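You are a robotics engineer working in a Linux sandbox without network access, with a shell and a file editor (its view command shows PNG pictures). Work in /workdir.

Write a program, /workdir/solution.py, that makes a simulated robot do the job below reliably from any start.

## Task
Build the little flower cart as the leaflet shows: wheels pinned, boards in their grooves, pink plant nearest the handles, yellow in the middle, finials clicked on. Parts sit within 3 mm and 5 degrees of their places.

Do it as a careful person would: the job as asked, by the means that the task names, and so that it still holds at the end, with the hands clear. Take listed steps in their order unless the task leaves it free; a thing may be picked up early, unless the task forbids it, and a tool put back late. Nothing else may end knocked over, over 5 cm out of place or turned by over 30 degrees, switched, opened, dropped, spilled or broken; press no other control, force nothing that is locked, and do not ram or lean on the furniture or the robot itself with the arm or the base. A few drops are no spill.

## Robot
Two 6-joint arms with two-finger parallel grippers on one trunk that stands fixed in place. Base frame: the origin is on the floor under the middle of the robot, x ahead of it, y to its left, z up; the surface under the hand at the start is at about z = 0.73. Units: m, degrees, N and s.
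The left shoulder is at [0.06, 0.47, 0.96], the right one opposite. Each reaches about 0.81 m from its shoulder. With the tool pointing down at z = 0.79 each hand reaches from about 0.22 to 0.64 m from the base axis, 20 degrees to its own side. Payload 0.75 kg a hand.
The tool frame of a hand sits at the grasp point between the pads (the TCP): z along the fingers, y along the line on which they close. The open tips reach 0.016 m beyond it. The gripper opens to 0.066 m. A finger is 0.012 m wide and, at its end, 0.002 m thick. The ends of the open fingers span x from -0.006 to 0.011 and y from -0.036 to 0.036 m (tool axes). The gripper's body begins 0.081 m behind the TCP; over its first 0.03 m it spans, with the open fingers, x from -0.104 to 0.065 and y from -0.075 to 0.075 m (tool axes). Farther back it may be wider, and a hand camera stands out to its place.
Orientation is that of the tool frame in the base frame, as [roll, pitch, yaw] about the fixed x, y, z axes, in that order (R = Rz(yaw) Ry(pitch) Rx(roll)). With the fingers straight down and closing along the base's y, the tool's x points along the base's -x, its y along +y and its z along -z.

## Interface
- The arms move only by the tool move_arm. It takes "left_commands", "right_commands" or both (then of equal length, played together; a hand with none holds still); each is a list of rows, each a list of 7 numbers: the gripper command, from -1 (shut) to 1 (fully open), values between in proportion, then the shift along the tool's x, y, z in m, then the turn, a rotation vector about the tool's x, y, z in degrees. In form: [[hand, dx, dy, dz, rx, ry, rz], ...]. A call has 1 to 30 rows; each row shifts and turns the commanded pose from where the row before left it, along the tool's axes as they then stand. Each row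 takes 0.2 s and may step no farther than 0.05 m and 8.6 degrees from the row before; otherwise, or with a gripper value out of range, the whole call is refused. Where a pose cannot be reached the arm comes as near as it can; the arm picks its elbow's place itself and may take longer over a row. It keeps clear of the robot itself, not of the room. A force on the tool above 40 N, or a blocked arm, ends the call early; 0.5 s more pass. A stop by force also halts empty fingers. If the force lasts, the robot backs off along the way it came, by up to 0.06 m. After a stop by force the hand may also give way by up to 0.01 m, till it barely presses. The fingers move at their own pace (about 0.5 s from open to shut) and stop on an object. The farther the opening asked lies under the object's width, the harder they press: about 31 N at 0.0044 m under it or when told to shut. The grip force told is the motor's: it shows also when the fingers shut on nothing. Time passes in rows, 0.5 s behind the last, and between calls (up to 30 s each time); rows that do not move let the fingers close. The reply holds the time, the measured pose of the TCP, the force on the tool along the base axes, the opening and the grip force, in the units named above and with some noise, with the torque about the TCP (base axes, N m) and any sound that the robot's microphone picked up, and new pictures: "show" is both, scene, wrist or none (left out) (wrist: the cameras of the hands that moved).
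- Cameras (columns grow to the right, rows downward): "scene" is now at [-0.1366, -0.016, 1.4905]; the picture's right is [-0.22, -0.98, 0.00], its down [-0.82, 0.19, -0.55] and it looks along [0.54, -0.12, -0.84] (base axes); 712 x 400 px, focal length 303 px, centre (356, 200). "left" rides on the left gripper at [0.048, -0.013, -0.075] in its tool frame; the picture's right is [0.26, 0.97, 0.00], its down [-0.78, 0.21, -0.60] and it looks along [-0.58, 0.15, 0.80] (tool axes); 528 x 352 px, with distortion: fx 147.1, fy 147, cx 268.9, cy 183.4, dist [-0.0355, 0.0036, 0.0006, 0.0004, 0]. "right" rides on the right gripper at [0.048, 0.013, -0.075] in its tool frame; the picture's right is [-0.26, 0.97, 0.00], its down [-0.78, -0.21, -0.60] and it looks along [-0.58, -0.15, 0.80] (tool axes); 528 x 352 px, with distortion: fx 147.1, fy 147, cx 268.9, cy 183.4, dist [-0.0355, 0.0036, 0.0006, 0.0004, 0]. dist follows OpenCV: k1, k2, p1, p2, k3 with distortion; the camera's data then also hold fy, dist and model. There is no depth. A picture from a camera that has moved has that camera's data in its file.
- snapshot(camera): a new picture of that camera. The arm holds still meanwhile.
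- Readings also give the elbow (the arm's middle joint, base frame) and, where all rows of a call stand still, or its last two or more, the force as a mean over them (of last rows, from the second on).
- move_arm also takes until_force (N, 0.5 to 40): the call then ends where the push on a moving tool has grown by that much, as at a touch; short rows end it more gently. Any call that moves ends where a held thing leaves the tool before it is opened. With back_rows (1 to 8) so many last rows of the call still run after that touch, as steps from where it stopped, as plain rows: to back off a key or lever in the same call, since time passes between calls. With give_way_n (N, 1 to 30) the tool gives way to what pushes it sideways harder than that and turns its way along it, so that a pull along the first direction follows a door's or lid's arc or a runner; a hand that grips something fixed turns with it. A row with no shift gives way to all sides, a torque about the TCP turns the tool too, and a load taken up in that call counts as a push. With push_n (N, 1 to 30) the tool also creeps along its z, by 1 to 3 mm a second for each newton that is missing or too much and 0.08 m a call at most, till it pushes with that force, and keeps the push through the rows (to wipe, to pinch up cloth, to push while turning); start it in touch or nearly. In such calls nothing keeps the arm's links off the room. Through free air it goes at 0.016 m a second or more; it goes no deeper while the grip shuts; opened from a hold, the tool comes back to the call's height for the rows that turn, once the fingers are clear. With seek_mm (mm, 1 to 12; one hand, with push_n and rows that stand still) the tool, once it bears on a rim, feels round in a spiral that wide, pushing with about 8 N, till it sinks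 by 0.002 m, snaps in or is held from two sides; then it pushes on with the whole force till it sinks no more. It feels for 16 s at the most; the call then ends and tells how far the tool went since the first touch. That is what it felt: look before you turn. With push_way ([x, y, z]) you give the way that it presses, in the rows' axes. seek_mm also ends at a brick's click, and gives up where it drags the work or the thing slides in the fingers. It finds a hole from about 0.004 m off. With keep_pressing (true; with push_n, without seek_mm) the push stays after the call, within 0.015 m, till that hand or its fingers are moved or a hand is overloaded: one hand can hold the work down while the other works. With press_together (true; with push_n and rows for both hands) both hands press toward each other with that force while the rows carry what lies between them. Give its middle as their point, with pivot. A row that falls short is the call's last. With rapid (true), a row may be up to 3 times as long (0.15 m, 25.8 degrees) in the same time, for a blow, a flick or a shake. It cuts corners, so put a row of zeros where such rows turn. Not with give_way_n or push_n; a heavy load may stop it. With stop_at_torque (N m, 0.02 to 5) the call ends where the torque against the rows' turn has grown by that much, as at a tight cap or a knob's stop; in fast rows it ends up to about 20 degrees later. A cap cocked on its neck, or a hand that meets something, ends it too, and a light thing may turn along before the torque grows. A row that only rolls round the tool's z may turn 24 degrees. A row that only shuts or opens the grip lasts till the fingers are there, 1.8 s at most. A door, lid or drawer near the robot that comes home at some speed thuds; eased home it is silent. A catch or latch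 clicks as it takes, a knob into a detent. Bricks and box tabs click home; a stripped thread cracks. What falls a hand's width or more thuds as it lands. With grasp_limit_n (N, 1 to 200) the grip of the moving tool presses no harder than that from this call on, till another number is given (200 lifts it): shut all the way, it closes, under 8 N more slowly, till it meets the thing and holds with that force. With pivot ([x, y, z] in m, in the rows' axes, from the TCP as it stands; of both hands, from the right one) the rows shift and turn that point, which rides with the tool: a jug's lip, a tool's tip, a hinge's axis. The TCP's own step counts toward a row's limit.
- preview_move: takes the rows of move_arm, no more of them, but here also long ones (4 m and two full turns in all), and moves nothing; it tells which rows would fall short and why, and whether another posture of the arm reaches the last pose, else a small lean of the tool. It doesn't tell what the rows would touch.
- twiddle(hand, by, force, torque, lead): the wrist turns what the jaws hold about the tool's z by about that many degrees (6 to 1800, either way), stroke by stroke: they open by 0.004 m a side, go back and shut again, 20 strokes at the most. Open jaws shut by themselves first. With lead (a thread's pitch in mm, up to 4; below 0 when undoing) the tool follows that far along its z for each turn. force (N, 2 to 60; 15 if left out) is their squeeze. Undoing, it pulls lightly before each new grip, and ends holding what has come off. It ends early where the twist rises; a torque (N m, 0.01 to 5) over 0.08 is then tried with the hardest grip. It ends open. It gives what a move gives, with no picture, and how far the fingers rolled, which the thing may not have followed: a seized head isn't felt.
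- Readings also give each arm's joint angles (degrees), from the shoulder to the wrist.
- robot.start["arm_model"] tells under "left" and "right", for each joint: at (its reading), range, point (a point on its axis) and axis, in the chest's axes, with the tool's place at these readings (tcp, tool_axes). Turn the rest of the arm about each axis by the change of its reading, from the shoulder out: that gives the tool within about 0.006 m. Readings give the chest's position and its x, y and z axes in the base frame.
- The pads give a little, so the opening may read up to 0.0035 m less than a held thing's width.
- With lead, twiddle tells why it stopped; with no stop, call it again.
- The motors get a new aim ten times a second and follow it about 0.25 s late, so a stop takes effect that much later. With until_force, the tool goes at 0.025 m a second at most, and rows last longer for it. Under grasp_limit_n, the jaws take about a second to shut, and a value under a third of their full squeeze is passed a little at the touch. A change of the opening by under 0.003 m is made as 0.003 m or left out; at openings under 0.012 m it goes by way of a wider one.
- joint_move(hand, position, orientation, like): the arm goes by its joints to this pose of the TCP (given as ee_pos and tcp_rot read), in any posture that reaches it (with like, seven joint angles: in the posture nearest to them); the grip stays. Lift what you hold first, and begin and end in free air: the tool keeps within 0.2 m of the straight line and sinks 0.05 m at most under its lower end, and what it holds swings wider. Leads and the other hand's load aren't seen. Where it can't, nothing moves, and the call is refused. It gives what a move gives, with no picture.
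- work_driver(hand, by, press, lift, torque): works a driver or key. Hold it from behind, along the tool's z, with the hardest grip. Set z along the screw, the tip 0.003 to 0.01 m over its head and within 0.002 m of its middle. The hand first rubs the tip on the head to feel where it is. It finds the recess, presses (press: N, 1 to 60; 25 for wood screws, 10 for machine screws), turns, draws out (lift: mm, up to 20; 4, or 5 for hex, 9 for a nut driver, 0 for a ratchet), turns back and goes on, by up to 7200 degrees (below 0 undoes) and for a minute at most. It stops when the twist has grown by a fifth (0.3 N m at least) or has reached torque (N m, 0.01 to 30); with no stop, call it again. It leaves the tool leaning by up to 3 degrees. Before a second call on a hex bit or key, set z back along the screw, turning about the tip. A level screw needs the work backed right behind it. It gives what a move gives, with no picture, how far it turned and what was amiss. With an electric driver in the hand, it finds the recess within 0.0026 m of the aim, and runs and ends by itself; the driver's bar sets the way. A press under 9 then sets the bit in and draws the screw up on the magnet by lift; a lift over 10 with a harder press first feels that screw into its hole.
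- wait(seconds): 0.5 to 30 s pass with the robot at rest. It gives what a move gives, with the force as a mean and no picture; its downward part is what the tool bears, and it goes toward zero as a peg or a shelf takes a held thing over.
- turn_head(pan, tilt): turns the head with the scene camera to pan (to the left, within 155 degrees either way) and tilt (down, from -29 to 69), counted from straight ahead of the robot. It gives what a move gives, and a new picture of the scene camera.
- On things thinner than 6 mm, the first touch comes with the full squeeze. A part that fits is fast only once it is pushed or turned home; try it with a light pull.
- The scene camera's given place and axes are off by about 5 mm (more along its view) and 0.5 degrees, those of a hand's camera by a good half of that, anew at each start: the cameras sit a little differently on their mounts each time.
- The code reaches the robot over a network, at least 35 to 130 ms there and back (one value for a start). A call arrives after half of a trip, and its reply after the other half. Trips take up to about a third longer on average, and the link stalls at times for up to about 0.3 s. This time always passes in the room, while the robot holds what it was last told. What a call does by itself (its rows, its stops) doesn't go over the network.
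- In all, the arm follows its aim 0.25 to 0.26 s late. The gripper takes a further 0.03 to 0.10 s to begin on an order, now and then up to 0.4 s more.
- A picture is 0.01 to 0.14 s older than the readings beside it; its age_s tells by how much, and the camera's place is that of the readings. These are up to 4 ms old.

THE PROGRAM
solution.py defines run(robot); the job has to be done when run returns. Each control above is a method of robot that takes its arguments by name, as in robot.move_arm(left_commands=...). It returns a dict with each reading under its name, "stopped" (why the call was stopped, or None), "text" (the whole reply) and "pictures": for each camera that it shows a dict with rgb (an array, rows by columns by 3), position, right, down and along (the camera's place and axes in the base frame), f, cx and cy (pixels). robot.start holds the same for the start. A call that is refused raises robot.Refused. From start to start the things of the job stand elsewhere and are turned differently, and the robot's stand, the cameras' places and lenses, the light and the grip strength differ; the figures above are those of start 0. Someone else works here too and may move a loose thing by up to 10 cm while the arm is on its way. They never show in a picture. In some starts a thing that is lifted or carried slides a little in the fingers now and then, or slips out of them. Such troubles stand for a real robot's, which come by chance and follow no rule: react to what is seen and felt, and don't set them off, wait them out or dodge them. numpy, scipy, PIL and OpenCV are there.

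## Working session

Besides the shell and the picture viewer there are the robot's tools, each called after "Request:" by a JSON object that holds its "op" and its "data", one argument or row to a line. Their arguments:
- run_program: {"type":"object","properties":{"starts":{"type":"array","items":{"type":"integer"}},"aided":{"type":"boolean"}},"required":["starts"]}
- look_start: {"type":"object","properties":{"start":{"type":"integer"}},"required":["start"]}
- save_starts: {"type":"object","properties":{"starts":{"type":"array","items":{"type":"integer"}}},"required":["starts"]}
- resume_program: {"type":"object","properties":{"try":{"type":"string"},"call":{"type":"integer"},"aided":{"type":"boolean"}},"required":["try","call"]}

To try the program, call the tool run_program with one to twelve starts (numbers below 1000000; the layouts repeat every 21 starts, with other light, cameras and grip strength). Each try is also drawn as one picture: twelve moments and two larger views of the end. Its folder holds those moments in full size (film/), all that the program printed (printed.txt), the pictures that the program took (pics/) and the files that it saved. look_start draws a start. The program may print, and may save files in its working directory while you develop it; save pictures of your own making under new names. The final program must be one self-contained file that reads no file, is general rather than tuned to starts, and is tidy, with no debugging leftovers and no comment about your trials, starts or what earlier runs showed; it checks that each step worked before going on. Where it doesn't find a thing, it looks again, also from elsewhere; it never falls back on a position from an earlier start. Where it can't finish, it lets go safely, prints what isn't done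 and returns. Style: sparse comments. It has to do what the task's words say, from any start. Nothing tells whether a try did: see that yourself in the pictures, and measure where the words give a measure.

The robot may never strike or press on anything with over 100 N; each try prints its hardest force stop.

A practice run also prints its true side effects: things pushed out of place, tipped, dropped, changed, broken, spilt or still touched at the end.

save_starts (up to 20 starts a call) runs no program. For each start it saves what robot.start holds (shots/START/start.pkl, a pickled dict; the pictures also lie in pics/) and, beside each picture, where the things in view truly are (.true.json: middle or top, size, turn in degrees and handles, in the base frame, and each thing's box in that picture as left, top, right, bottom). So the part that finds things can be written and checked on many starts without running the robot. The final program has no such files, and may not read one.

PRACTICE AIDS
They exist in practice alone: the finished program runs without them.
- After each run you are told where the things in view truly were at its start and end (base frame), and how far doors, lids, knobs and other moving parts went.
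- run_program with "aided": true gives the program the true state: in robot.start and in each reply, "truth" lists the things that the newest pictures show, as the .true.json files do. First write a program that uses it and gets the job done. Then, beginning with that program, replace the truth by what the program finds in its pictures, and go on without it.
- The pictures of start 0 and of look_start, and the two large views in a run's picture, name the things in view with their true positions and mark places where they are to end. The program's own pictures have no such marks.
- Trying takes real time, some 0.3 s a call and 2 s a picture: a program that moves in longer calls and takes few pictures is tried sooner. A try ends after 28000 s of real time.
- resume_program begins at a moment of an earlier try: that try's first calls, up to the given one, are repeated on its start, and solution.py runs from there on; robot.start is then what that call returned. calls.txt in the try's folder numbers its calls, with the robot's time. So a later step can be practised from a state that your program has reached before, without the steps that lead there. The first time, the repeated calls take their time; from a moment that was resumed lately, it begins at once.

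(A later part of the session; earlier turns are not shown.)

Request:
{"op": "run_program", "data": {
  "starts": [99,100,101,102,103,104,105,106,107,108,109,110],
  "aided": false
}}

```text
start 99: the program ran to its end; ended at 2319 s after 1684 calls; force stops 0; side effects: none; picture: runs/044_start99/film.png
truly, at the start (base frame, m): cart chassis middle [0.513, 0.014, 0.777], turned -91.0 degrees; side board middle [0.449, 0.309, 0.755], turned -84.0 degrees; side board middle [0.499, 0.315, 0.755], turned -84.0 degrees; tail board middle [0.548, 0.321, 0.755], turned -84.0 degrees; cart wheel middle [0.512, -0.202, 0.782], turned -84.0 degrees; canopy pole middle [0.524, -0.311, 0.813], turned -84.0 degrees; cart wheel middle [0.571, -0.195, 0.782], turned -84.0 degrees; linch pin middle [0.642, -0.158, 0.736], turned -135.0 degrees; canopy pole middle [0.583, -0.305, 0.813], turned -84.0 degrees; striped canopy middle [0.67, 0.185, 0.754], turned -90.0 degrees; pink potted plant middle [0.341, 0.012, 0.766], turned -152.0 degrees; yellow potted plant middle [0.39, -0.381, 0.766], turned -94.0 degrees; purple potted plant middle [0.328, -0.092, 0.766], turned 134.0 degrees; ball finial middle [0.374, 0.121, 0.739], turned -113.0 degrees; ball finial middle [0.368, 0.434, 0.739], turned -96.0 degrees; wheel rack middle [0.546, -0.243, 0.743], turned -84.0 degrees
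truly, at the end (base frame, m): cart chassis middle [0.358, 0.022, 0.777], turned -92.0 degrees; side board middle [0.315, 0.002, 0.805], turned -91.0 degrees; side board middle [0.399, 0.0, 0.805], turned -91.0 degrees; cart wheel middle [0.418, -0.041, 0.768], turned -92.0 degrees; linch pin middle [0.276, -0.037, 0.774], turned -61.0 degrees; canopy pole middle [0.354, -0.108, 0.863], turned -53.0 degrees; cart wheel middle [0.295, -0.037, 0.768], turned -92.0 degrees; linch pin middle [0.437, -0.041, 0.774], turned -153.0 degrees; striped canopy middle [0.358, 0.001, 0.907], turned -92.0 degrees; pink potted plant middle [0.358, 0.054, 0.822], turned -163.0 degrees; yellow potted plant middle [0.357, 0.001, 0.822], turned -1.0 degrees; purple potted plant middle [0.356, -0.052, 0.822], turned 74.0 degrees; ball finial middle [0.355, -0.109, 0.944], turned 112.0 degrees; ball finial middle [0.361, 0.11, 0.944], turned 117.0 degrees; flower dish middle [0.475, -0.55, 0.738], turned -90.0 degrees; leaflet middle [0.423, 0.791, 0.863], turned 180.0 degrees
The flower cart is built.

start 100: the program ran to its end; ended at 2017 s after 1522 calls; force stops 0; side effects: none; picture: runs/044_start100/film.png
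truly, at the start (base frame, m): cart chassis middle [0.362, -0.071, 0.777], turned -80.0 degrees; side board middle [0.428, 0.364, 0.755], turned -88.0 degrees; side board middle [0.478, 0.366, 0.755], turned -88.0 degrees; tail board middle [0.528, 0.368, 0.755], turned -88.0 degrees; cart wheel middle [0.525, -0.234, 0.782], turned -81.0 degrees; linch pin middle [0.534, -0.293, 0.756], turned -81.0 degrees; canopy pole middle [0.542, -0.343, 0.813], turned -81.0 degrees; cart wheel middle [0.584, -0.225, 0.782], turned -81.0 degrees; linch pin middle [0.693, -0.229, 0.736], turned -158.0 degrees; canopy pole middle [0.601, -0.333, 0.813], turned -81.0 degrees; striped canopy middle [0.656, 0.207, 0.754], turned -89.0 degrees; pink potted plant middle [0.391, -0.446, 0.766], turned -96.0 degrees; yellow potted plant middle [0.447, -0.319, 0.766], turned -62.0 degrees; purple potted plant middle [0.31, -0.279, 0.766], turned 113.0 degrees; ball finial middle [0.57, 0.169, 0.739], turned 18.0 degrees; ball finial middle [0.476, 0.115, 0.739], turned -64.0 degrees
truly, at the end (base frame, m): cart chassis middle [0.353, 0.023, 0.777], turned -89.0 degrees; side board middle [0.311, 0.002, 0.805], turned -89.0 degrees; side board middle [0.396, 0.003, 0.805], turned -89.0 degrees; tail board middle [0.352, 0.092, 0.805], turned 1.0 degrees; cart wheel middle [0.417, -0.037, 0.768], turned -89.0 degrees; canopy pole middle [0.356, -0.107, 0.863], turned -52.0 degrees; cart wheel middle [0.293, -0.039, 0.769], turned -89.0 degrees; linch pin middle [0.435, -0.036, 0.774], turned -94.0 degrees; canopy pole middle [0.352, 0.111, 0.863], turned -17.0 degrees; striped canopy middle [0.354, 0.002, 0.907], turned -89.0 degrees; pink potted plant middle [0.353, 0.055, 0.822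], turned 15.0 degrees; yellow potted plant middle [0.353, 0.002, 0.822], turned 9.0 degrees; purple potted plant middle [0.355, -0.051, 0.822], turned -167.0 degrees; ball finial middle [0.352, 0.112, 0.944], turned -145.0 degrees; ball finial middle [0.356, -0.107, 0.944], turned 153.0 degrees; flower dish middle [0.475, -0.55, 0.738], turned -90.0 degrees
The flower cart is built.

start 101: the program ran to its end; ended at 1876 s after 1519 calls; force stops 0; side effects: none; picture: runs/044_start101/film.png
truly, at the start (base frame, m): cart chassis middle [0.515, 0.026, 0.777], turned -90.0 degrees; side board middle [0.354, 0.279, 0.755], turned -75.0 degrees; side board middle [0.402, 0.292, 0.755], turned -75.0 degrees; tail board middle [0.451, 0.305, 0.755], turned -75.0 degrees; cart wheel middle [0.561, -0.249, 0.782], turned -88.0 degrees; canopy pole middle [0.565, -0.359, 0.813], turned -88.0 degrees; cart wheel middle [0.621, -0.247, 0.782], turned -88.0 degrees; canopy pole middle [0.625, -0.357, 0.813], turned -88.0 degrees; striped canopy middle [0.67, 0.185, 0.754], turned -90.0 degrees; pink potted plant middle [0.277, -0.147, 0.766], turned 115.0 degrees; yellow potted plant middle [0.467, -0.411, 0.766], turned 118.0 degrees; purple potted plant middle [0.472, -0.17, 0.766], turned 88.0 degrees; ball finial middle [0.539, 0.283, 0.739], turned -127.0 degrees; board rack middle [0.402, 0.292, 0.739], turned -75.0 degrees; wheel rack middle [0.592, -0.293, 0.743], turned -88.0 degrees; column sleeve middle [0.545, -0.435, 0.757], turned -90.0 degrees
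truly, at the end (base frame, m): cart chassis middle [0.357, 0.024, 0.777], turned -88.0 degrees; side board middle [0.316, 0.002, 0.805], turned -88.0 degrees; side board middle [0.4, 0.005, 0.805], turned -88.0 degrees; tail board middle [0.355, 0.093, 0.805], turned 2.0 degrees; cart wheel middle [0.421, -0.035, 0.768], turned -88.0 degrees; canopy pole middle [0.363, -0.106, 0.863], turned -54.0 degrees; cart wheel middle [0.297, -0.039, 0.768], turned -88.0 degrees; linch pin middle [0.44, -0.034, 0.774], turned 93.0 degrees; striped canopy middle [0.359, 0.003, 0.907], turned -88.0 degrees; pink potted plant middle [0.356, 0.057, 0.822], turned 157.0 degrees; yellow potted plant middle [0.357, 0.003, 0.822], turned 121.0 degrees; purple potted plant middle [0.36, -0.049, 0.822], turned 101.0 degrees; ball finial middle [0.363, -0.106, 0.944], turned 110.0 degrees; ball finial middle [0.354, 0.112, 0.944], turned 109.0 degrees; flower dish middle [0.475, -0.55, 0.738], turned -90.0 degrees; leaflet middle [0.423, 0.791, 0.863], turned 180.0 degrees
The flower cart is built.

start 102: the program ran to its end; ended at 2003 s after 1513 calls; force stops 0; side effects: none; picture: runs/044_start102/film.png
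truly, at the start (base frame, m): cart chassis middle [0.394, 0.005, 0.777], turned -96.0 degrees; side board middle [0.435, 0.279, 0.755], turned -92.0 degrees; side board middle [0.485, 0.277, 0.755], turned -92.0 degrees; tail board middle [0.535, 0.275, 0.755], turned -92.0 degrees; cart wheel middle [0.56, -0.189, 0.782], turned -58.0 degrees; canopy pole middle [0.617, -0.282, 0.813], turned -58.0 degrees; cart wheel middle [0.611, -0.157, 0.782], turned -58.0 degrees; canopy pole middle [0.668, -0.251, 0.813], turned -58.0 degrees; striped canopy middle [0.681, 0.393, 0.754], turned 73.0 degrees; pink potted plant middle [0.427, -0.217, 0.766], turned 169.0 degrees; yellow potted plant middle [0.348, -0.337, 0.766], turned 77.0 degrees; purple potted plant middle [0.475, -0.367, 0.766], turned 169.0 degrees; ball finial middle [0.367, 0.188, 0.739], turned -161.0 degrees; drip pan middle [0.45, -0.845, 0.736], turned -90.0 degrees; candelabra foot middle [0.505, -0.715, 0.789], turned -90.0 degrees; drip pan middle [0.45, -0.927, 0.736], turned -90.0 degrees
truly, at the end (base frame, m): cart chassis middle [0.347, 0.019, 0.777], turned -89.0 degrees; side board middle [0.305, -0.002, 0.805], turned -89.0 degrees; side board middle [0.389, -0.002, 0.805], turned -89.0 degrees; cart wheel middle [0.409, -0.041, 0.768], turned 91.0 degrees; linch pin middle [0.267, -0.042, 0.774], turned -58.0 degrees; canopy pole middle [0.348, -0.111, 0.863], turned -27.0 degrees; cart wheel middle [0.285, -0.042, 0.768], turned 91.0 degrees; linch pin middle [0.428, -0.041, 0.774], turned 91.0 degrees; striped canopy middle [0.348, -0.002, 0.907], turned -90.0 degrees; pink potted plant middle [0.347, 0.052, 0.822], turned 157.0 degrees; yellow potted plant middle [0.347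, -0.001, 0.822], turned 169.0 degrees; purple potted plant middle [0.347, -0.055, 0.822], turned 170.0 degrees; ball finial middle [0.347, 0.107, 0.944], turned -143.0 degrees; ball finial middle [0.349, -0.111, 0.944], turned -112.0 degrees; flower dish middle [0.475, -0.55, 0.738], turned -90.0 degrees; leaflet middle [0.423, 0.791, 0.863], turned 180.0 degrees
Trouble with fitting a yellow plant: the canopy is not where it was
Trouble with fitting a finial: the finial is not where it was
The flower cart is built.

start 103: the program ran to its end; ended at 2591 s after 1899 calls; force stops 0; side effects: none; picture: runs/044_start103/film.png
truly, at the start (base frame, m): cart chassis middle [0.411, 0.082, 0.777], turned 33.0 degrees; side board middle [0.423, 0.367, 0.755], turned -99.0 degrees; side board middle [0.473, 0.359, 0.755], turned -99.0 degrees; tail board middle [0.522, 0.351, 0.755], turned -99.0 degrees; cart wheel middle [0.548, -0.211, 0.782], turned -93.0 degrees; canopy pole middle [0.541, -0.32, 0.813], turned -93.0 degrees; cart wheel middle [0.608, -0.214, 0.782], turned -93.0 degrees; canopy pole middle [0.601, -0.324, 0.813], turned -93.0 degrees; striped canopy middle [0.67, 0.185, 0.754], turned -90.0 degrees; pink potted plant middle [0.341, -0.248, 0.766], turned -172.0 degrees; yellow potted plant middle [0.345, -0.313, 0.766], turned 88.0 degrees; purple potted plant middle [0.378, -0.156, 0.766], turned 85.0 degrees; ball finial middle [0.701, 0.426, 0.739], turned -39.0 degrees; ball finial middle [0.722, 0.381, 0.739], turned 152.0 degrees; candelabra foot middle [0.505, -0.715, 0.789], turned -90.0 degrees; drip pan middle [0.45, -0.845, 0.736], turned -90.0 degrees
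truly, at the end (base frame, m): cart chassis middle [0.344, 0.027, 0.777], turned -91.0 degrees; side board middle [0.302, 0.007, 0.805], turned -91.0 degrees; side board middle [0.386, 0.006, 0.805], turned -91.0 degrees; tail board middle [0.345, 0.096, 0.805], turned -1.0 degrees; cart wheel middle [0.405, -0.035, 0.768], turned -91.0 degrees; linch pin middle [0.263, -0.033, 0.774], turned 44.0 degrees; canopy pole middle [0.343, -0.103, 0.863], turned -58.0 degrees; cart wheel middle [0.282, -0.033, 0.768], turned -91.0 degrees; linch pin middle [0.424, -0.034, 0.774], turned 164.0 degrees; striped canopy middle [0.345, 0.006, 0.907], turned -91.0 degrees; pink potted plant middle [0.345, 0.06, 0.822], turned 147.0 degrees; yellow potted plant middle [0.344, 0.007, 0.822], turned 46.0 degrees; purple potted plant middle [0.344, -0.047, 0.822], turned 92.0 degrees; ball finial middle [0.346, 0.115, 0.944], turned 34.0 degrees; ball finial middle [0.343, -0.103, 0.944], turned 101.0 degrees; flower dish middle [0.475, -0.55, 0.738], turned -90.0 degrees
Trouble with bringing the chassis within reach: the purple plant is not where it was
The flower cart is built.

start 104: the program ran to its end; ended at 2522 s after 1868 calls; force stops 0; side effects: none; picture: runs/044_start104/film.png
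truly, at the start (base frame, m): cart chassis middle [0.412, 0.07, 0.777], turned -113.0 degrees; side board middle [0.39, 0.352, 0.755], turned -81.0 degrees; side board middle [0.439, 0.36, 0.755], turned -81.0 degrees; tail board middle [0.489, 0.367, 0.755], turned -81.0 degrees; cart wheel middle [0.555, -0.2, 0.782], turned -90.0 degrees; linch pin middle [0.438, -0.186, 0.736], turned 126.0 degrees; canopy pole middle [0.555, -0.31, 0.813], turned -90.0 degrees; cart wheel middle [0.615, -0.2, 0.782], turned -90.0 degrees; canopy pole middle [0.615, -0.31, 0.813], turned -90.0 degrees; striped canopy middle [0.651, 0.159, 0.754], turned -81.0 degrees; pink potted plant middle [0.375, -0.154, 0.766], turned -75.0 degrees; yellow potted plant middle [0.415, -0.277, 0.766], turned 90.0 degrees; purple potted plant middle [0.386, -0.382, 0.766], turned -15.0 degrees; ball finial middle [0.739, 0.463, 0.739], turned -157.0 degrees; ball finial middle [0.742, 0.341, 0.739], turned -115.0 degrees; board rack middle [0.439, 0.36, 0.739], turned -81.0 degrees
truly, at the end (base frame, m): cart chassis middle [0.349, 0.023, 0.777], turned -90.0 degrees; side board middle [0.308, 0.002, 0.805], turned -90.0 degrees; side board middle [0.391, 0.002, 0.805], turned -90.0 degrees; cart wheel middle [0.411, -0.038, 0.768], turned -90.0 degrees; canopy pole middle [0.35, -0.107, 0.863], turned -59.0 degrees; cart wheel middle [0.288, -0.038, 0.768], turned -90.0 degrees; linch pin middle [0.431, -0.037, 0.774], turned -155.0 degrees; striped canopy middle [0.35, 0.002, 0.907], turned -90.0 degrees; pink potted plant middle [0.35, 0.056, 0.822], turned -102.0 degrees; yellow potted plant middle [0.349, 0.002, 0.822], turned 79.0 degrees; purple potted plant middle [0.35,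 -0.052, 0.822], turned -43.0 degrees; ball finial middle [0.349, 0.112, 0.944], turned 170.0 degrees; ball finial middle [0.35, -0.107, 0.944], turned 141.0 degrees; leaflet middle [0.422, 0.791, 0.863], turned -180.0 degrees; flower dish middle [0.475, -0.55, 0.738], turned -90.0 degrees; board rack middle [0.439, 0.36, 0.739], turned -81.0 degrees
Trouble with fitting a linch pin: missed the linch pin
Trouble with fitting a canopy: left arm: stopped in row 5 (left hand): the held thing left the tool; the commanded pose is now the measured one
The flower cart is built.

start 105: the program ran to its end; ended at 914 s after 731 calls; force stops 0; side effects: cart pin is still touched; picture: runs/044_start105/film.png
truly, at the start (base frame, m): cart chassis middle [0.443, 0.02, 0.777], turned 89.0 degrees; side board middle [0.423, 0.309, 0.755], turned -87.0 degrees; side board middle [0.473, 0.312, 0.755], turned -87.0 degrees; tail board middle [0.523, 0.315, 0.755], turned -87.0 degrees; cart wheel middle [0.552, -0.227, 0.782], turned -88.0 degrees; canopy pole middle [0.556, -0.337, 0.813], turned -88.0 degrees; cart wheel middle [0.612, -0.224, 0.782], turned -88.0 degrees; canopy pole middle [0.616, -0.334, 0.813], turned -88.0 degrees; striped canopy middle [0.625, 0.213, 0.754], turned -93.0 degrees; pink potted plant middle [0.468, -0.198, 0.766], turned -85.0 degrees; yellow potted plant middle [0.32, -0.331, 0.766], turned -66.0 degrees; purple potted plant middle [0.36, -0.244, 0.766], turned 62.0 degrees; ball finial middle [0.597, 0.478, 0.739], turned -61.0 degrees; ball finial middle [0.607, 0.045, 0.739], turned 159.0 degrees; wheel rack middle [0.584, -0.27, 0.743], turned -88.0 degrees; column sleeve middle [0.545, -0.435, 0.757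], turned -90.0 degrees
truly, at the end (base frame, m): cart chassis middle [0.353, 0.018, 0.777], turned -90.0 degrees; side board middle [0.423, 0.309, 0.755], turned -87.0 degrees; side board middle [0.473, 0.312, 0.755], turned -87.0 degrees; tail board middle [0.523, 0.315, 0.755], turned -87.0 degrees; cart wheel middle [0.414, -0.044, 0.768], turned -90.0 degrees; canopy pole middle [0.558, -0.336, 0.813], turned -89.0 degrees; cart wheel middle [0.29, -0.042, 0.768], turned -90.0 degrees; linch pin middle [0.285, -0.555, 1.022], turned -48.0 degrees; canopy pole middle [0.618, -0.335, 0.813], turned -89.0 degrees; striped canopy middle [0.625, 0.213, 0.754], turned -93.0 degrees; pink potted plant middle [0.468, -0.198, 0.766], turned -85.0 degrees; yellow potted plant middle [0.32, -0.331, 0.766], turned -66.0 degrees; purple potted plant middle [0.36, -0.244, 0.766], turned 62.0 degrees; ball finial middle [0.607, 0.045, 0.739], turned 159.0 degrees; flower dish middle [0.475, -0.55, 0.738], turned -90.0 degrees; leaflet middle [0.423, 0.791, 0.863], turned 180.0 degrees
Trouble with fitting a linch pin: the cart is not where it was
Trouble with fitting a linch pin: right arm: it found no way there; nothing moved
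Trouble with fitting a linch pin: no hand can get at the linch pin
Not done: fitting a linch pin, fitting a tail board, fitting a side board, fitting a side board, fitting a pink plant, fitting a yellow plant, fitting a purple plant, fitting a pole, fitting a pole, fitting a canopy, fitting a finial, fitting a finial, clicking the finials on, the last check

start 106: the program ran to its end; ended at 1939 s after 1584 calls; force stops 0; side effects: none; picture: runs/044_start106/film.png
truly, at the start (base frame, m): cart chassis middle [0.512, 0.028, 0.777], turned -90.0 degrees; side board middle [0.473, 0.294, 0.755], turned -88.0 degrees; side board middle [0.523, 0.296, 0.755], turned -88.0 degrees; tail board middle [0.573, 0.298, 0.755], turned -88.0 degrees; cart wheel middle [0.606, -0.206, 0.782], turned -112.0 degrees; canopy pole middle [0.565, -0.308, 0.813], turned -112.0 degrees; cart wheel middle [0.662, -0.229, 0.782], turned -112.0 degrees; canopy pole middle [0.62, -0.331, 0.813], turned -112.0 degrees; striped canopy middle [0.67, 0.185, 0.754], turned -90.0 degrees; pink potted plant middle [0.362, -0.104, 0.766], turned 44.0 degrees; yellow potted plant middle [0.32, -0.336, 0.766], turned 90.0 degrees; purple potted plant middle [0.324, -0.193, 0.766], turned -1.0 degrees; ball finial middle [0.388, 0.384, 0.739], turned 123.0 degrees; drip pan middle [0.45, -0.845, 0.736], turned -90.0 degrees; candelabra foot middle [0.505, -0.715, 0.789], turned -90.0 degrees; drip pan middle [0.45, -0.927, 0.736], turned -90.0 degrees
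truly, at the end (base frame, m): cart chassis middle [0.352, 0.021, 0.777], turned -89.0 degrees; side board middle [0.311, -0.001, 0.805], turned -89.0 degrees; side board middle [0.395, 0.001, 0.805], turned -89.0 degrees; cart wheel middle [0.416, -0.038, 0.768], turned -89.0 degrees; linch pin middle [0.273, -0.042, 0.774], turned -51.0 degrees; canopy pole middle [0.355, -0.109, 0.863], turned -80.0 degrees; cart wheel middle [0.292, -0.042, 0.769], turned -89.0 degrees; linch pin middle [0.434, -0.038, 0.774], turned 82.0 degrees; striped canopy middle [0.352, 0.0, 0.907], turned -88.0 degrees; pink potted plant middle [0.352, 0.054, 0.822], turned 54.0 degrees; yellow potted plant middle [0.353, -0.001, 0.822], turned 41.0 degrees; purple potted plant middle [0.353, -0.053, 0.822], turned -48.0 degrees; ball finial middle [0.35, 0.109, 0.944], turned 108.0 degrees; ball finial middle [0.356, -0.109, 0.944], turned 106.0 degrees; flower dish middle [0.475, -0.55, 0.738], turned -90.0 degrees; leaflet middle [0.423, 0.791, 0.863], turned 180.0 degrees
Trouble with fitting a canopy: left arm: stopped in row 10 (left hand): the held thing left the tool; the commanded pose is now the measured one
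The flower cart is built.

start 107: the program ran to its end; ended at 2059 s after 1610 calls; force stops 0; side effects: none; picture: runs/044_start107/film.png
truly, at the start (base frame, m): cart chassis middle [0.48, 0.06, 0.777], turned -83.0 degrees; side board middle [0.375, 0.361, 0.755], turned -99.0 degrees; side board middle [0.425, 0.353, 0.755], turned -99.0 degrees; tail board middle [0.474, 0.346, 0.755], turned -99.0 degrees; cart wheel middle [0.564, -0.248, 0.782], turned -86.0 degrees; canopy pole middle [0.572, -0.358, 0.813], turned -86.0 degrees; cart wheel middle [0.624, -0.244, 0.782], turned -86.0 degrees; canopy pole middle [0.632, -0.354, 0.813], turned -86.0 degrees; striped canopy middle [0.67, 0.185, 0.754], turned -90.0 degrees; pink potted plant middle [0.411, -0.17, 0.766], turned 176.0 degrees; yellow potted plant middle [0.44, -0.373, 0.766], turned 97.0 degrees; purple potted plant middle [0.228, -0.233, 0.766], turned -97.0 degrees; ball finial middle [0.629, 0.373, 0.739], turned -156.0 degrees; ball finial middle [0.661, 0.474, 0.739], turned -173.0 degrees; board rack middle [0.425, 0.353, 0.739], turned -99.0 degrees; wheel rack middle [0.597, -0.291, 0.743], turned -86.0 degrees
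truly, at the end (base frame, m): cart chassis middle [0.352, 0.021, 0.777], turned -91.0 degrees; side board middle [0.31, 0.001, 0.805], turned -91.0 degrees; side board middle [0.394, -0.001, 0.805], turned -91.0 degrees; tail board middle [0.353, 0.091, 0.805], turned -1.0 degrees; cart wheel middle [0.413, -0.041, 0.768], turned -91.0 degrees; linch pin middle [0.27, -0.038, 0.774], turned -61.0 degrees; canopy pole middle [0.35, -0.109, 0.863], turned -53.0 degrees; cart wheel middle [0.29, -0.039, 0.768], turned -91.0 degrees; linch pin middle [0.432, -0.041, 0.774], turned 90.0 degrees; striped canopy middle [0.352, 0.0, 0.907], turned -91.0 degrees; pink potted plant middle [0.352, 0.053, 0.822], turned 166.0 degrees; yellow potted plant middle [0.351, 0.0, 0.822], turned 87.0 degrees; purple potted plant middle [0.351, -0.053, 0.822], turned 163.0 degrees; ball finial middle [0.353, 0.11, 0.944], turned 135.0 degrees; ball finial middle [0.351, -0.109, 0.944], turned 88.0 degrees; leaflet middle [0.422, 0.791, 0.863], turned -180.0 degrees
Trouble with fitting a purple plant: right arm: it found no way there; nothing moved
The flower cart is built.

start 108: the program ran to its end; ended at 2053 s after 955 calls; force stops 0; side effects: none; picture: runs/044_start108/film.png
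truly, at the start (base frame, m): cart chassis middle [0.363, 0.062, 0.777], turned 80.0 degrees; side board middle [0.346, 0.33, 0.755], turned -82.0 degrees; side board middle [0.395, 0.337, 0.755], turned -82.0 degrees; tail board middle [0.445, 0.344, 0.755], turned -82.0 degrees; cart wheel middle [0.621, -0.066, 0.782], turned -91.0 degrees; canopy pole middle [0.619, -0.176, 0.813], turned -91.0 degrees; cart wheel middle [0.681, -0.068, 0.782], turned -91.0 degrees; canopy pole middle [0.679, -0.178, 0.813], turned -91.0 degrees; striped canopy middle [0.591, 0.26, 0.754], turned -104.0 degrees; pink potted plant middle [0.474, -0.135, 0.766], turned 13.0 degrees; yellow potted plant middle [0.386, -0.362, 0.766], turned -170.0 degrees; purple potted plant middle [0.443, -0.216, 0.766], turned -78.0 degrees; ball finial middle [0.505, 0.491, 0.739], turned 143.0 degrees; ball finial middle [0.523, -0.013, 0.739], turned 106.0 degrees; board rack middle [0.395, 0.337, 0.739], turned -82.0 degrees
truly, at the end (base frame, m): cart chassis middle [0.355, 0.019, 0.777], turned -90.0 degrees; side board middle [0.346, 0.33, 0.755], turned -82.0 degrees; side board middle [0.395, 0.337, 0.755], turned -82.0 degrees; tail board middle [0.445, 0.344, 0.755], turned -82.0 degrees; cart wheel middle [0.417, -0.042, 0.768], turned 90.0 degrees; linch pin middle [0.363, -0.202, 0.736], turned 150.0 degrees; canopy pole middle [0.525, -0.229, 0.813], turned -96.0 degrees; cart wheel middle [0.203, -0.066, 0.741], turned 157.0 degrees; linch pin middle [0.515, -0.28, 0.736], turned -179.0 degrees; canopy pole middle [0.584, -0.239, 0.813], turned -100.0 degrees; striped canopy middle [0.591, 0.26, 0.754], turned -104.0 degrees; pink potted plant middle [0.324, -0.262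, 0.766], turned 74.0 degrees; yellow potted plant middle [0.386, -0.362, 0.766], turned -170.0 degrees; purple potted plant middle [0.443, -0.216, 0.766], turned -78.0 degrees; ball finial middle [0.505, 0.491, 0.739], turned 143.0 degrees; ball finial middle [0.523, -0.013, 0.739], turned 106.0 degrees
Trouble with bringing the chassis within reach: right arm: stopped (right hand): the held thing left the tool; the commanded pose is now the measured one
Trouble with fitting a wheel: right arm: stopped in row 27 (right hand): the held thing left the tool; the commanded pose is now the measured one
Trouble with fitting a wheel: the wheel is not to be seen
Not done: fitting a wheel, fitting a linch pin, fitting a linch pin, fitting a tail board, fitting a side board, fitting a side board, fitting a pink plant, fitting a yellow plant, fitting a purple plant, fitting a pole, fitting a pole, fitting a canopy, fitting a finial, fitting a finial, clicking the finials on, putting the wheel rack back, the last check

start 109: the program ran to its end; ended at 2714 s after 1687 calls; force stops 0; side effects: none; picture: runs/044_start109/film.png
truly, at the start (base frame, m): cart chassis middle [0.34, 0.04, 0.777], turned -73.0 degrees; side board middle [0.347, 0.327, 0.755], turned -91.0 degrees; side board middle [0.397, 0.325, 0.755], turned -91.0 degrees; tail board middle [0.447, 0.324, 0.755], turned -91.0 degrees; cart wheel middle [0.616, -0.214, 0.782], turned -117.0 degrees; linch pin middle [0.589, -0.268, 0.756], turned -117.0 degrees; canopy pole middle [0.566, -0.312, 0.813], turned -117.0 degrees; cart wheel middle [0.67, -0.242, 0.782], turned -117.0 degrees; canopy pole middle [0.62, -0.339, 0.813], turned -117.0 degrees; striped canopy middle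 [0.598, 0.217, 0.754], turned -78.0 degrees; pink potted plant middle [0.583, 0.033, 0.766], turned 100.0 degrees; yellow potted plant middle [0.34, -0.259, 0.766], turned -6.0 degrees; purple potted plant middle [0.477, -0.276, 0.766], turned -2.0 degrees; ball finial middle [0.576, 0.495, 0.739], turned -61.0 degrees; wheel rack middle [0.623, -0.268, 0.743], turned -117.0 degrees; column sleeve middle [0.545, -0.435, 0.757], turned -90.0 degrees
truly, at the end (base frame, m): cart chassis middle [0.332, 0.025, 0.777], turned -72.0 degrees; side board middle [0.298, -0.007, 0.805], turned -72.0 degrees; side board middle [0.378, 0.019, 0.805], turned -72.0 degrees; tail board middle [0.309, 0.091, 0.805], turned 18.0 degrees; cart wheel middle [0.409, -0.013, 0.768], turned -72.0 degrees; canopy pole middle [0.372, -0.098, 0.863], turned -69.0 degrees; cart wheel middle [0.293, -0.052, 0.768], turned -72.0 degrees; linch pin middle [0.427, -0.007, 0.774], turned 78.0 degrees; canopy pole middle [0.304, 0.109, 0.863], turned -70.0 degrees; striped canopy middle [0.59, 0.147, 0.754], turned -82.0 degrees; pink potted plant middle [0.322, 0.055, 0.822], turned -163.0 degrees; yellow potted plant middle [0.339, 0.006, 0.822], turned 82.0 degrees; purple potted plant middle [0.354, -0.044, 0.822], turned 64.0 degrees; ball finial middle [0.576, 0.495, 0.739], turned -61.0 degrees; flower dish middle [0.475, -0.55, 0.738], turned -90.0 degrees; leaflet middle [0.423, 0.791, 0.863], turned 180.0 degrees
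Trouble with fitting a canopy: the cart is not where it was
Trouble with fitting a canopy: left arm: stopped in row 12 (left hand): the held thing left the tool; the commanded pose is now the measured one
Trouble with fitting a canopy: left arm: it found no way there; nothing moved
Trouble with fitting a canopy: left arm: stopped (left hand): the arm was blocked (forearm on something outside); the commanded pose is now the measured one
Trouble with fitting a canopy: the canopy is not where it was
Trouble with fitting a canopy: the canopy is not to be seen
Not done: fitting a canopy, fitting a finial, fitting a finial, clicking the finials on, the last check

start 110: the program ran to its end; ended at 2197 s after 1699 calls; force stops 0; side effects: none; picture: runs/044_start110/film.png
truly, at the start (base frame, m): cart chassis middle [0.515, 0.126, 0.777], turned -90.0 degrees; side board middle [0.357, 0.44, 0.755], turned -118.0 degrees; side board middle [0.401, 0.416, 0.755], turned -118.0 degrees; tail board middle [0.445, 0.393, 0.755], turned -118.0 degrees; cart wheel middle [0.6, -0.107, 0.782], turned -98.0 degrees; linch pin middle [0.422, -0.125, 0.736], turned -10.0 degrees; canopy pole middle [0.584, -0.216, 0.813], turned -98.0 degrees; cart wheel middle [0.659, -0.115, 0.782], turned -98.0 degrees; canopy pole middle [0.644, -0.224, 0.813], turned -98.0 degrees; striped canopy middle [0.67, 0.285, 0.754], turned -90.0 degrees; pink potted plant middle [0.317, 0.018, 0.766], turned -172.0 degrees; yellow potted plant middle [0.342, -0.186, 0.766], turned 174.0 degrees; purple potted plant middle [0.339, 0.132, 0.766], turned 156.0 degrees; ball finial middle [0.544, 0.399, 0.739], turned -176.0 degrees; ball finial middle [0.763, 0.444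, 0.739], turned 165.0 degrees; drip pan middle [0.45, -0.745, 0.736], turned -90.0 degrees
truly, at the end (base frame, m): cart chassis middle [0.348, 0.023, 0.777], turned -90.0 degrees; side board middle [0.39, 0.002, 0.805], turned 90.0 degrees; side board middle [0.306, 0.001, 0.805], turned 90.0 degrees; tail board middle [0.347, 0.092, 0.805], turned -179.0 degrees; cart wheel middle [0.41, -0.038, 0.768], turned -90.0 degrees; linch pin middle [0.43, -0.037, 0.774], turned 175.0 degrees; canopy pole middle [0.35, -0.108, 0.863], turned -82.0 degrees; cart wheel middle [0.286, -0.039, 0.768], turned -90.0 degrees; linch pin middle [0.268, -0.038, 0.774], turned -58.0 degrees; striped canopy middle [0.349, 0.002, 0.907], turned -90.0 degrees; pink potted plant middle [0.348, 0.054, 0.822], turned -161.0 degrees; yellow potted plant middle [0.349, 0.002, 0.822], turned 133.0 degrees; purple potted plant middle [0.349, -0.051, 0.822], turned 17.0 degrees; ball finial middle [0.348, 0.111, 0.944], turned 67.0 degrees; ball finial middle [0.35, -0.108, 0.944], turned -171.0 degrees; board rack middle [0.401, 0.416, 0.739], turned -118.0 degrees
The flower cart is built.
```

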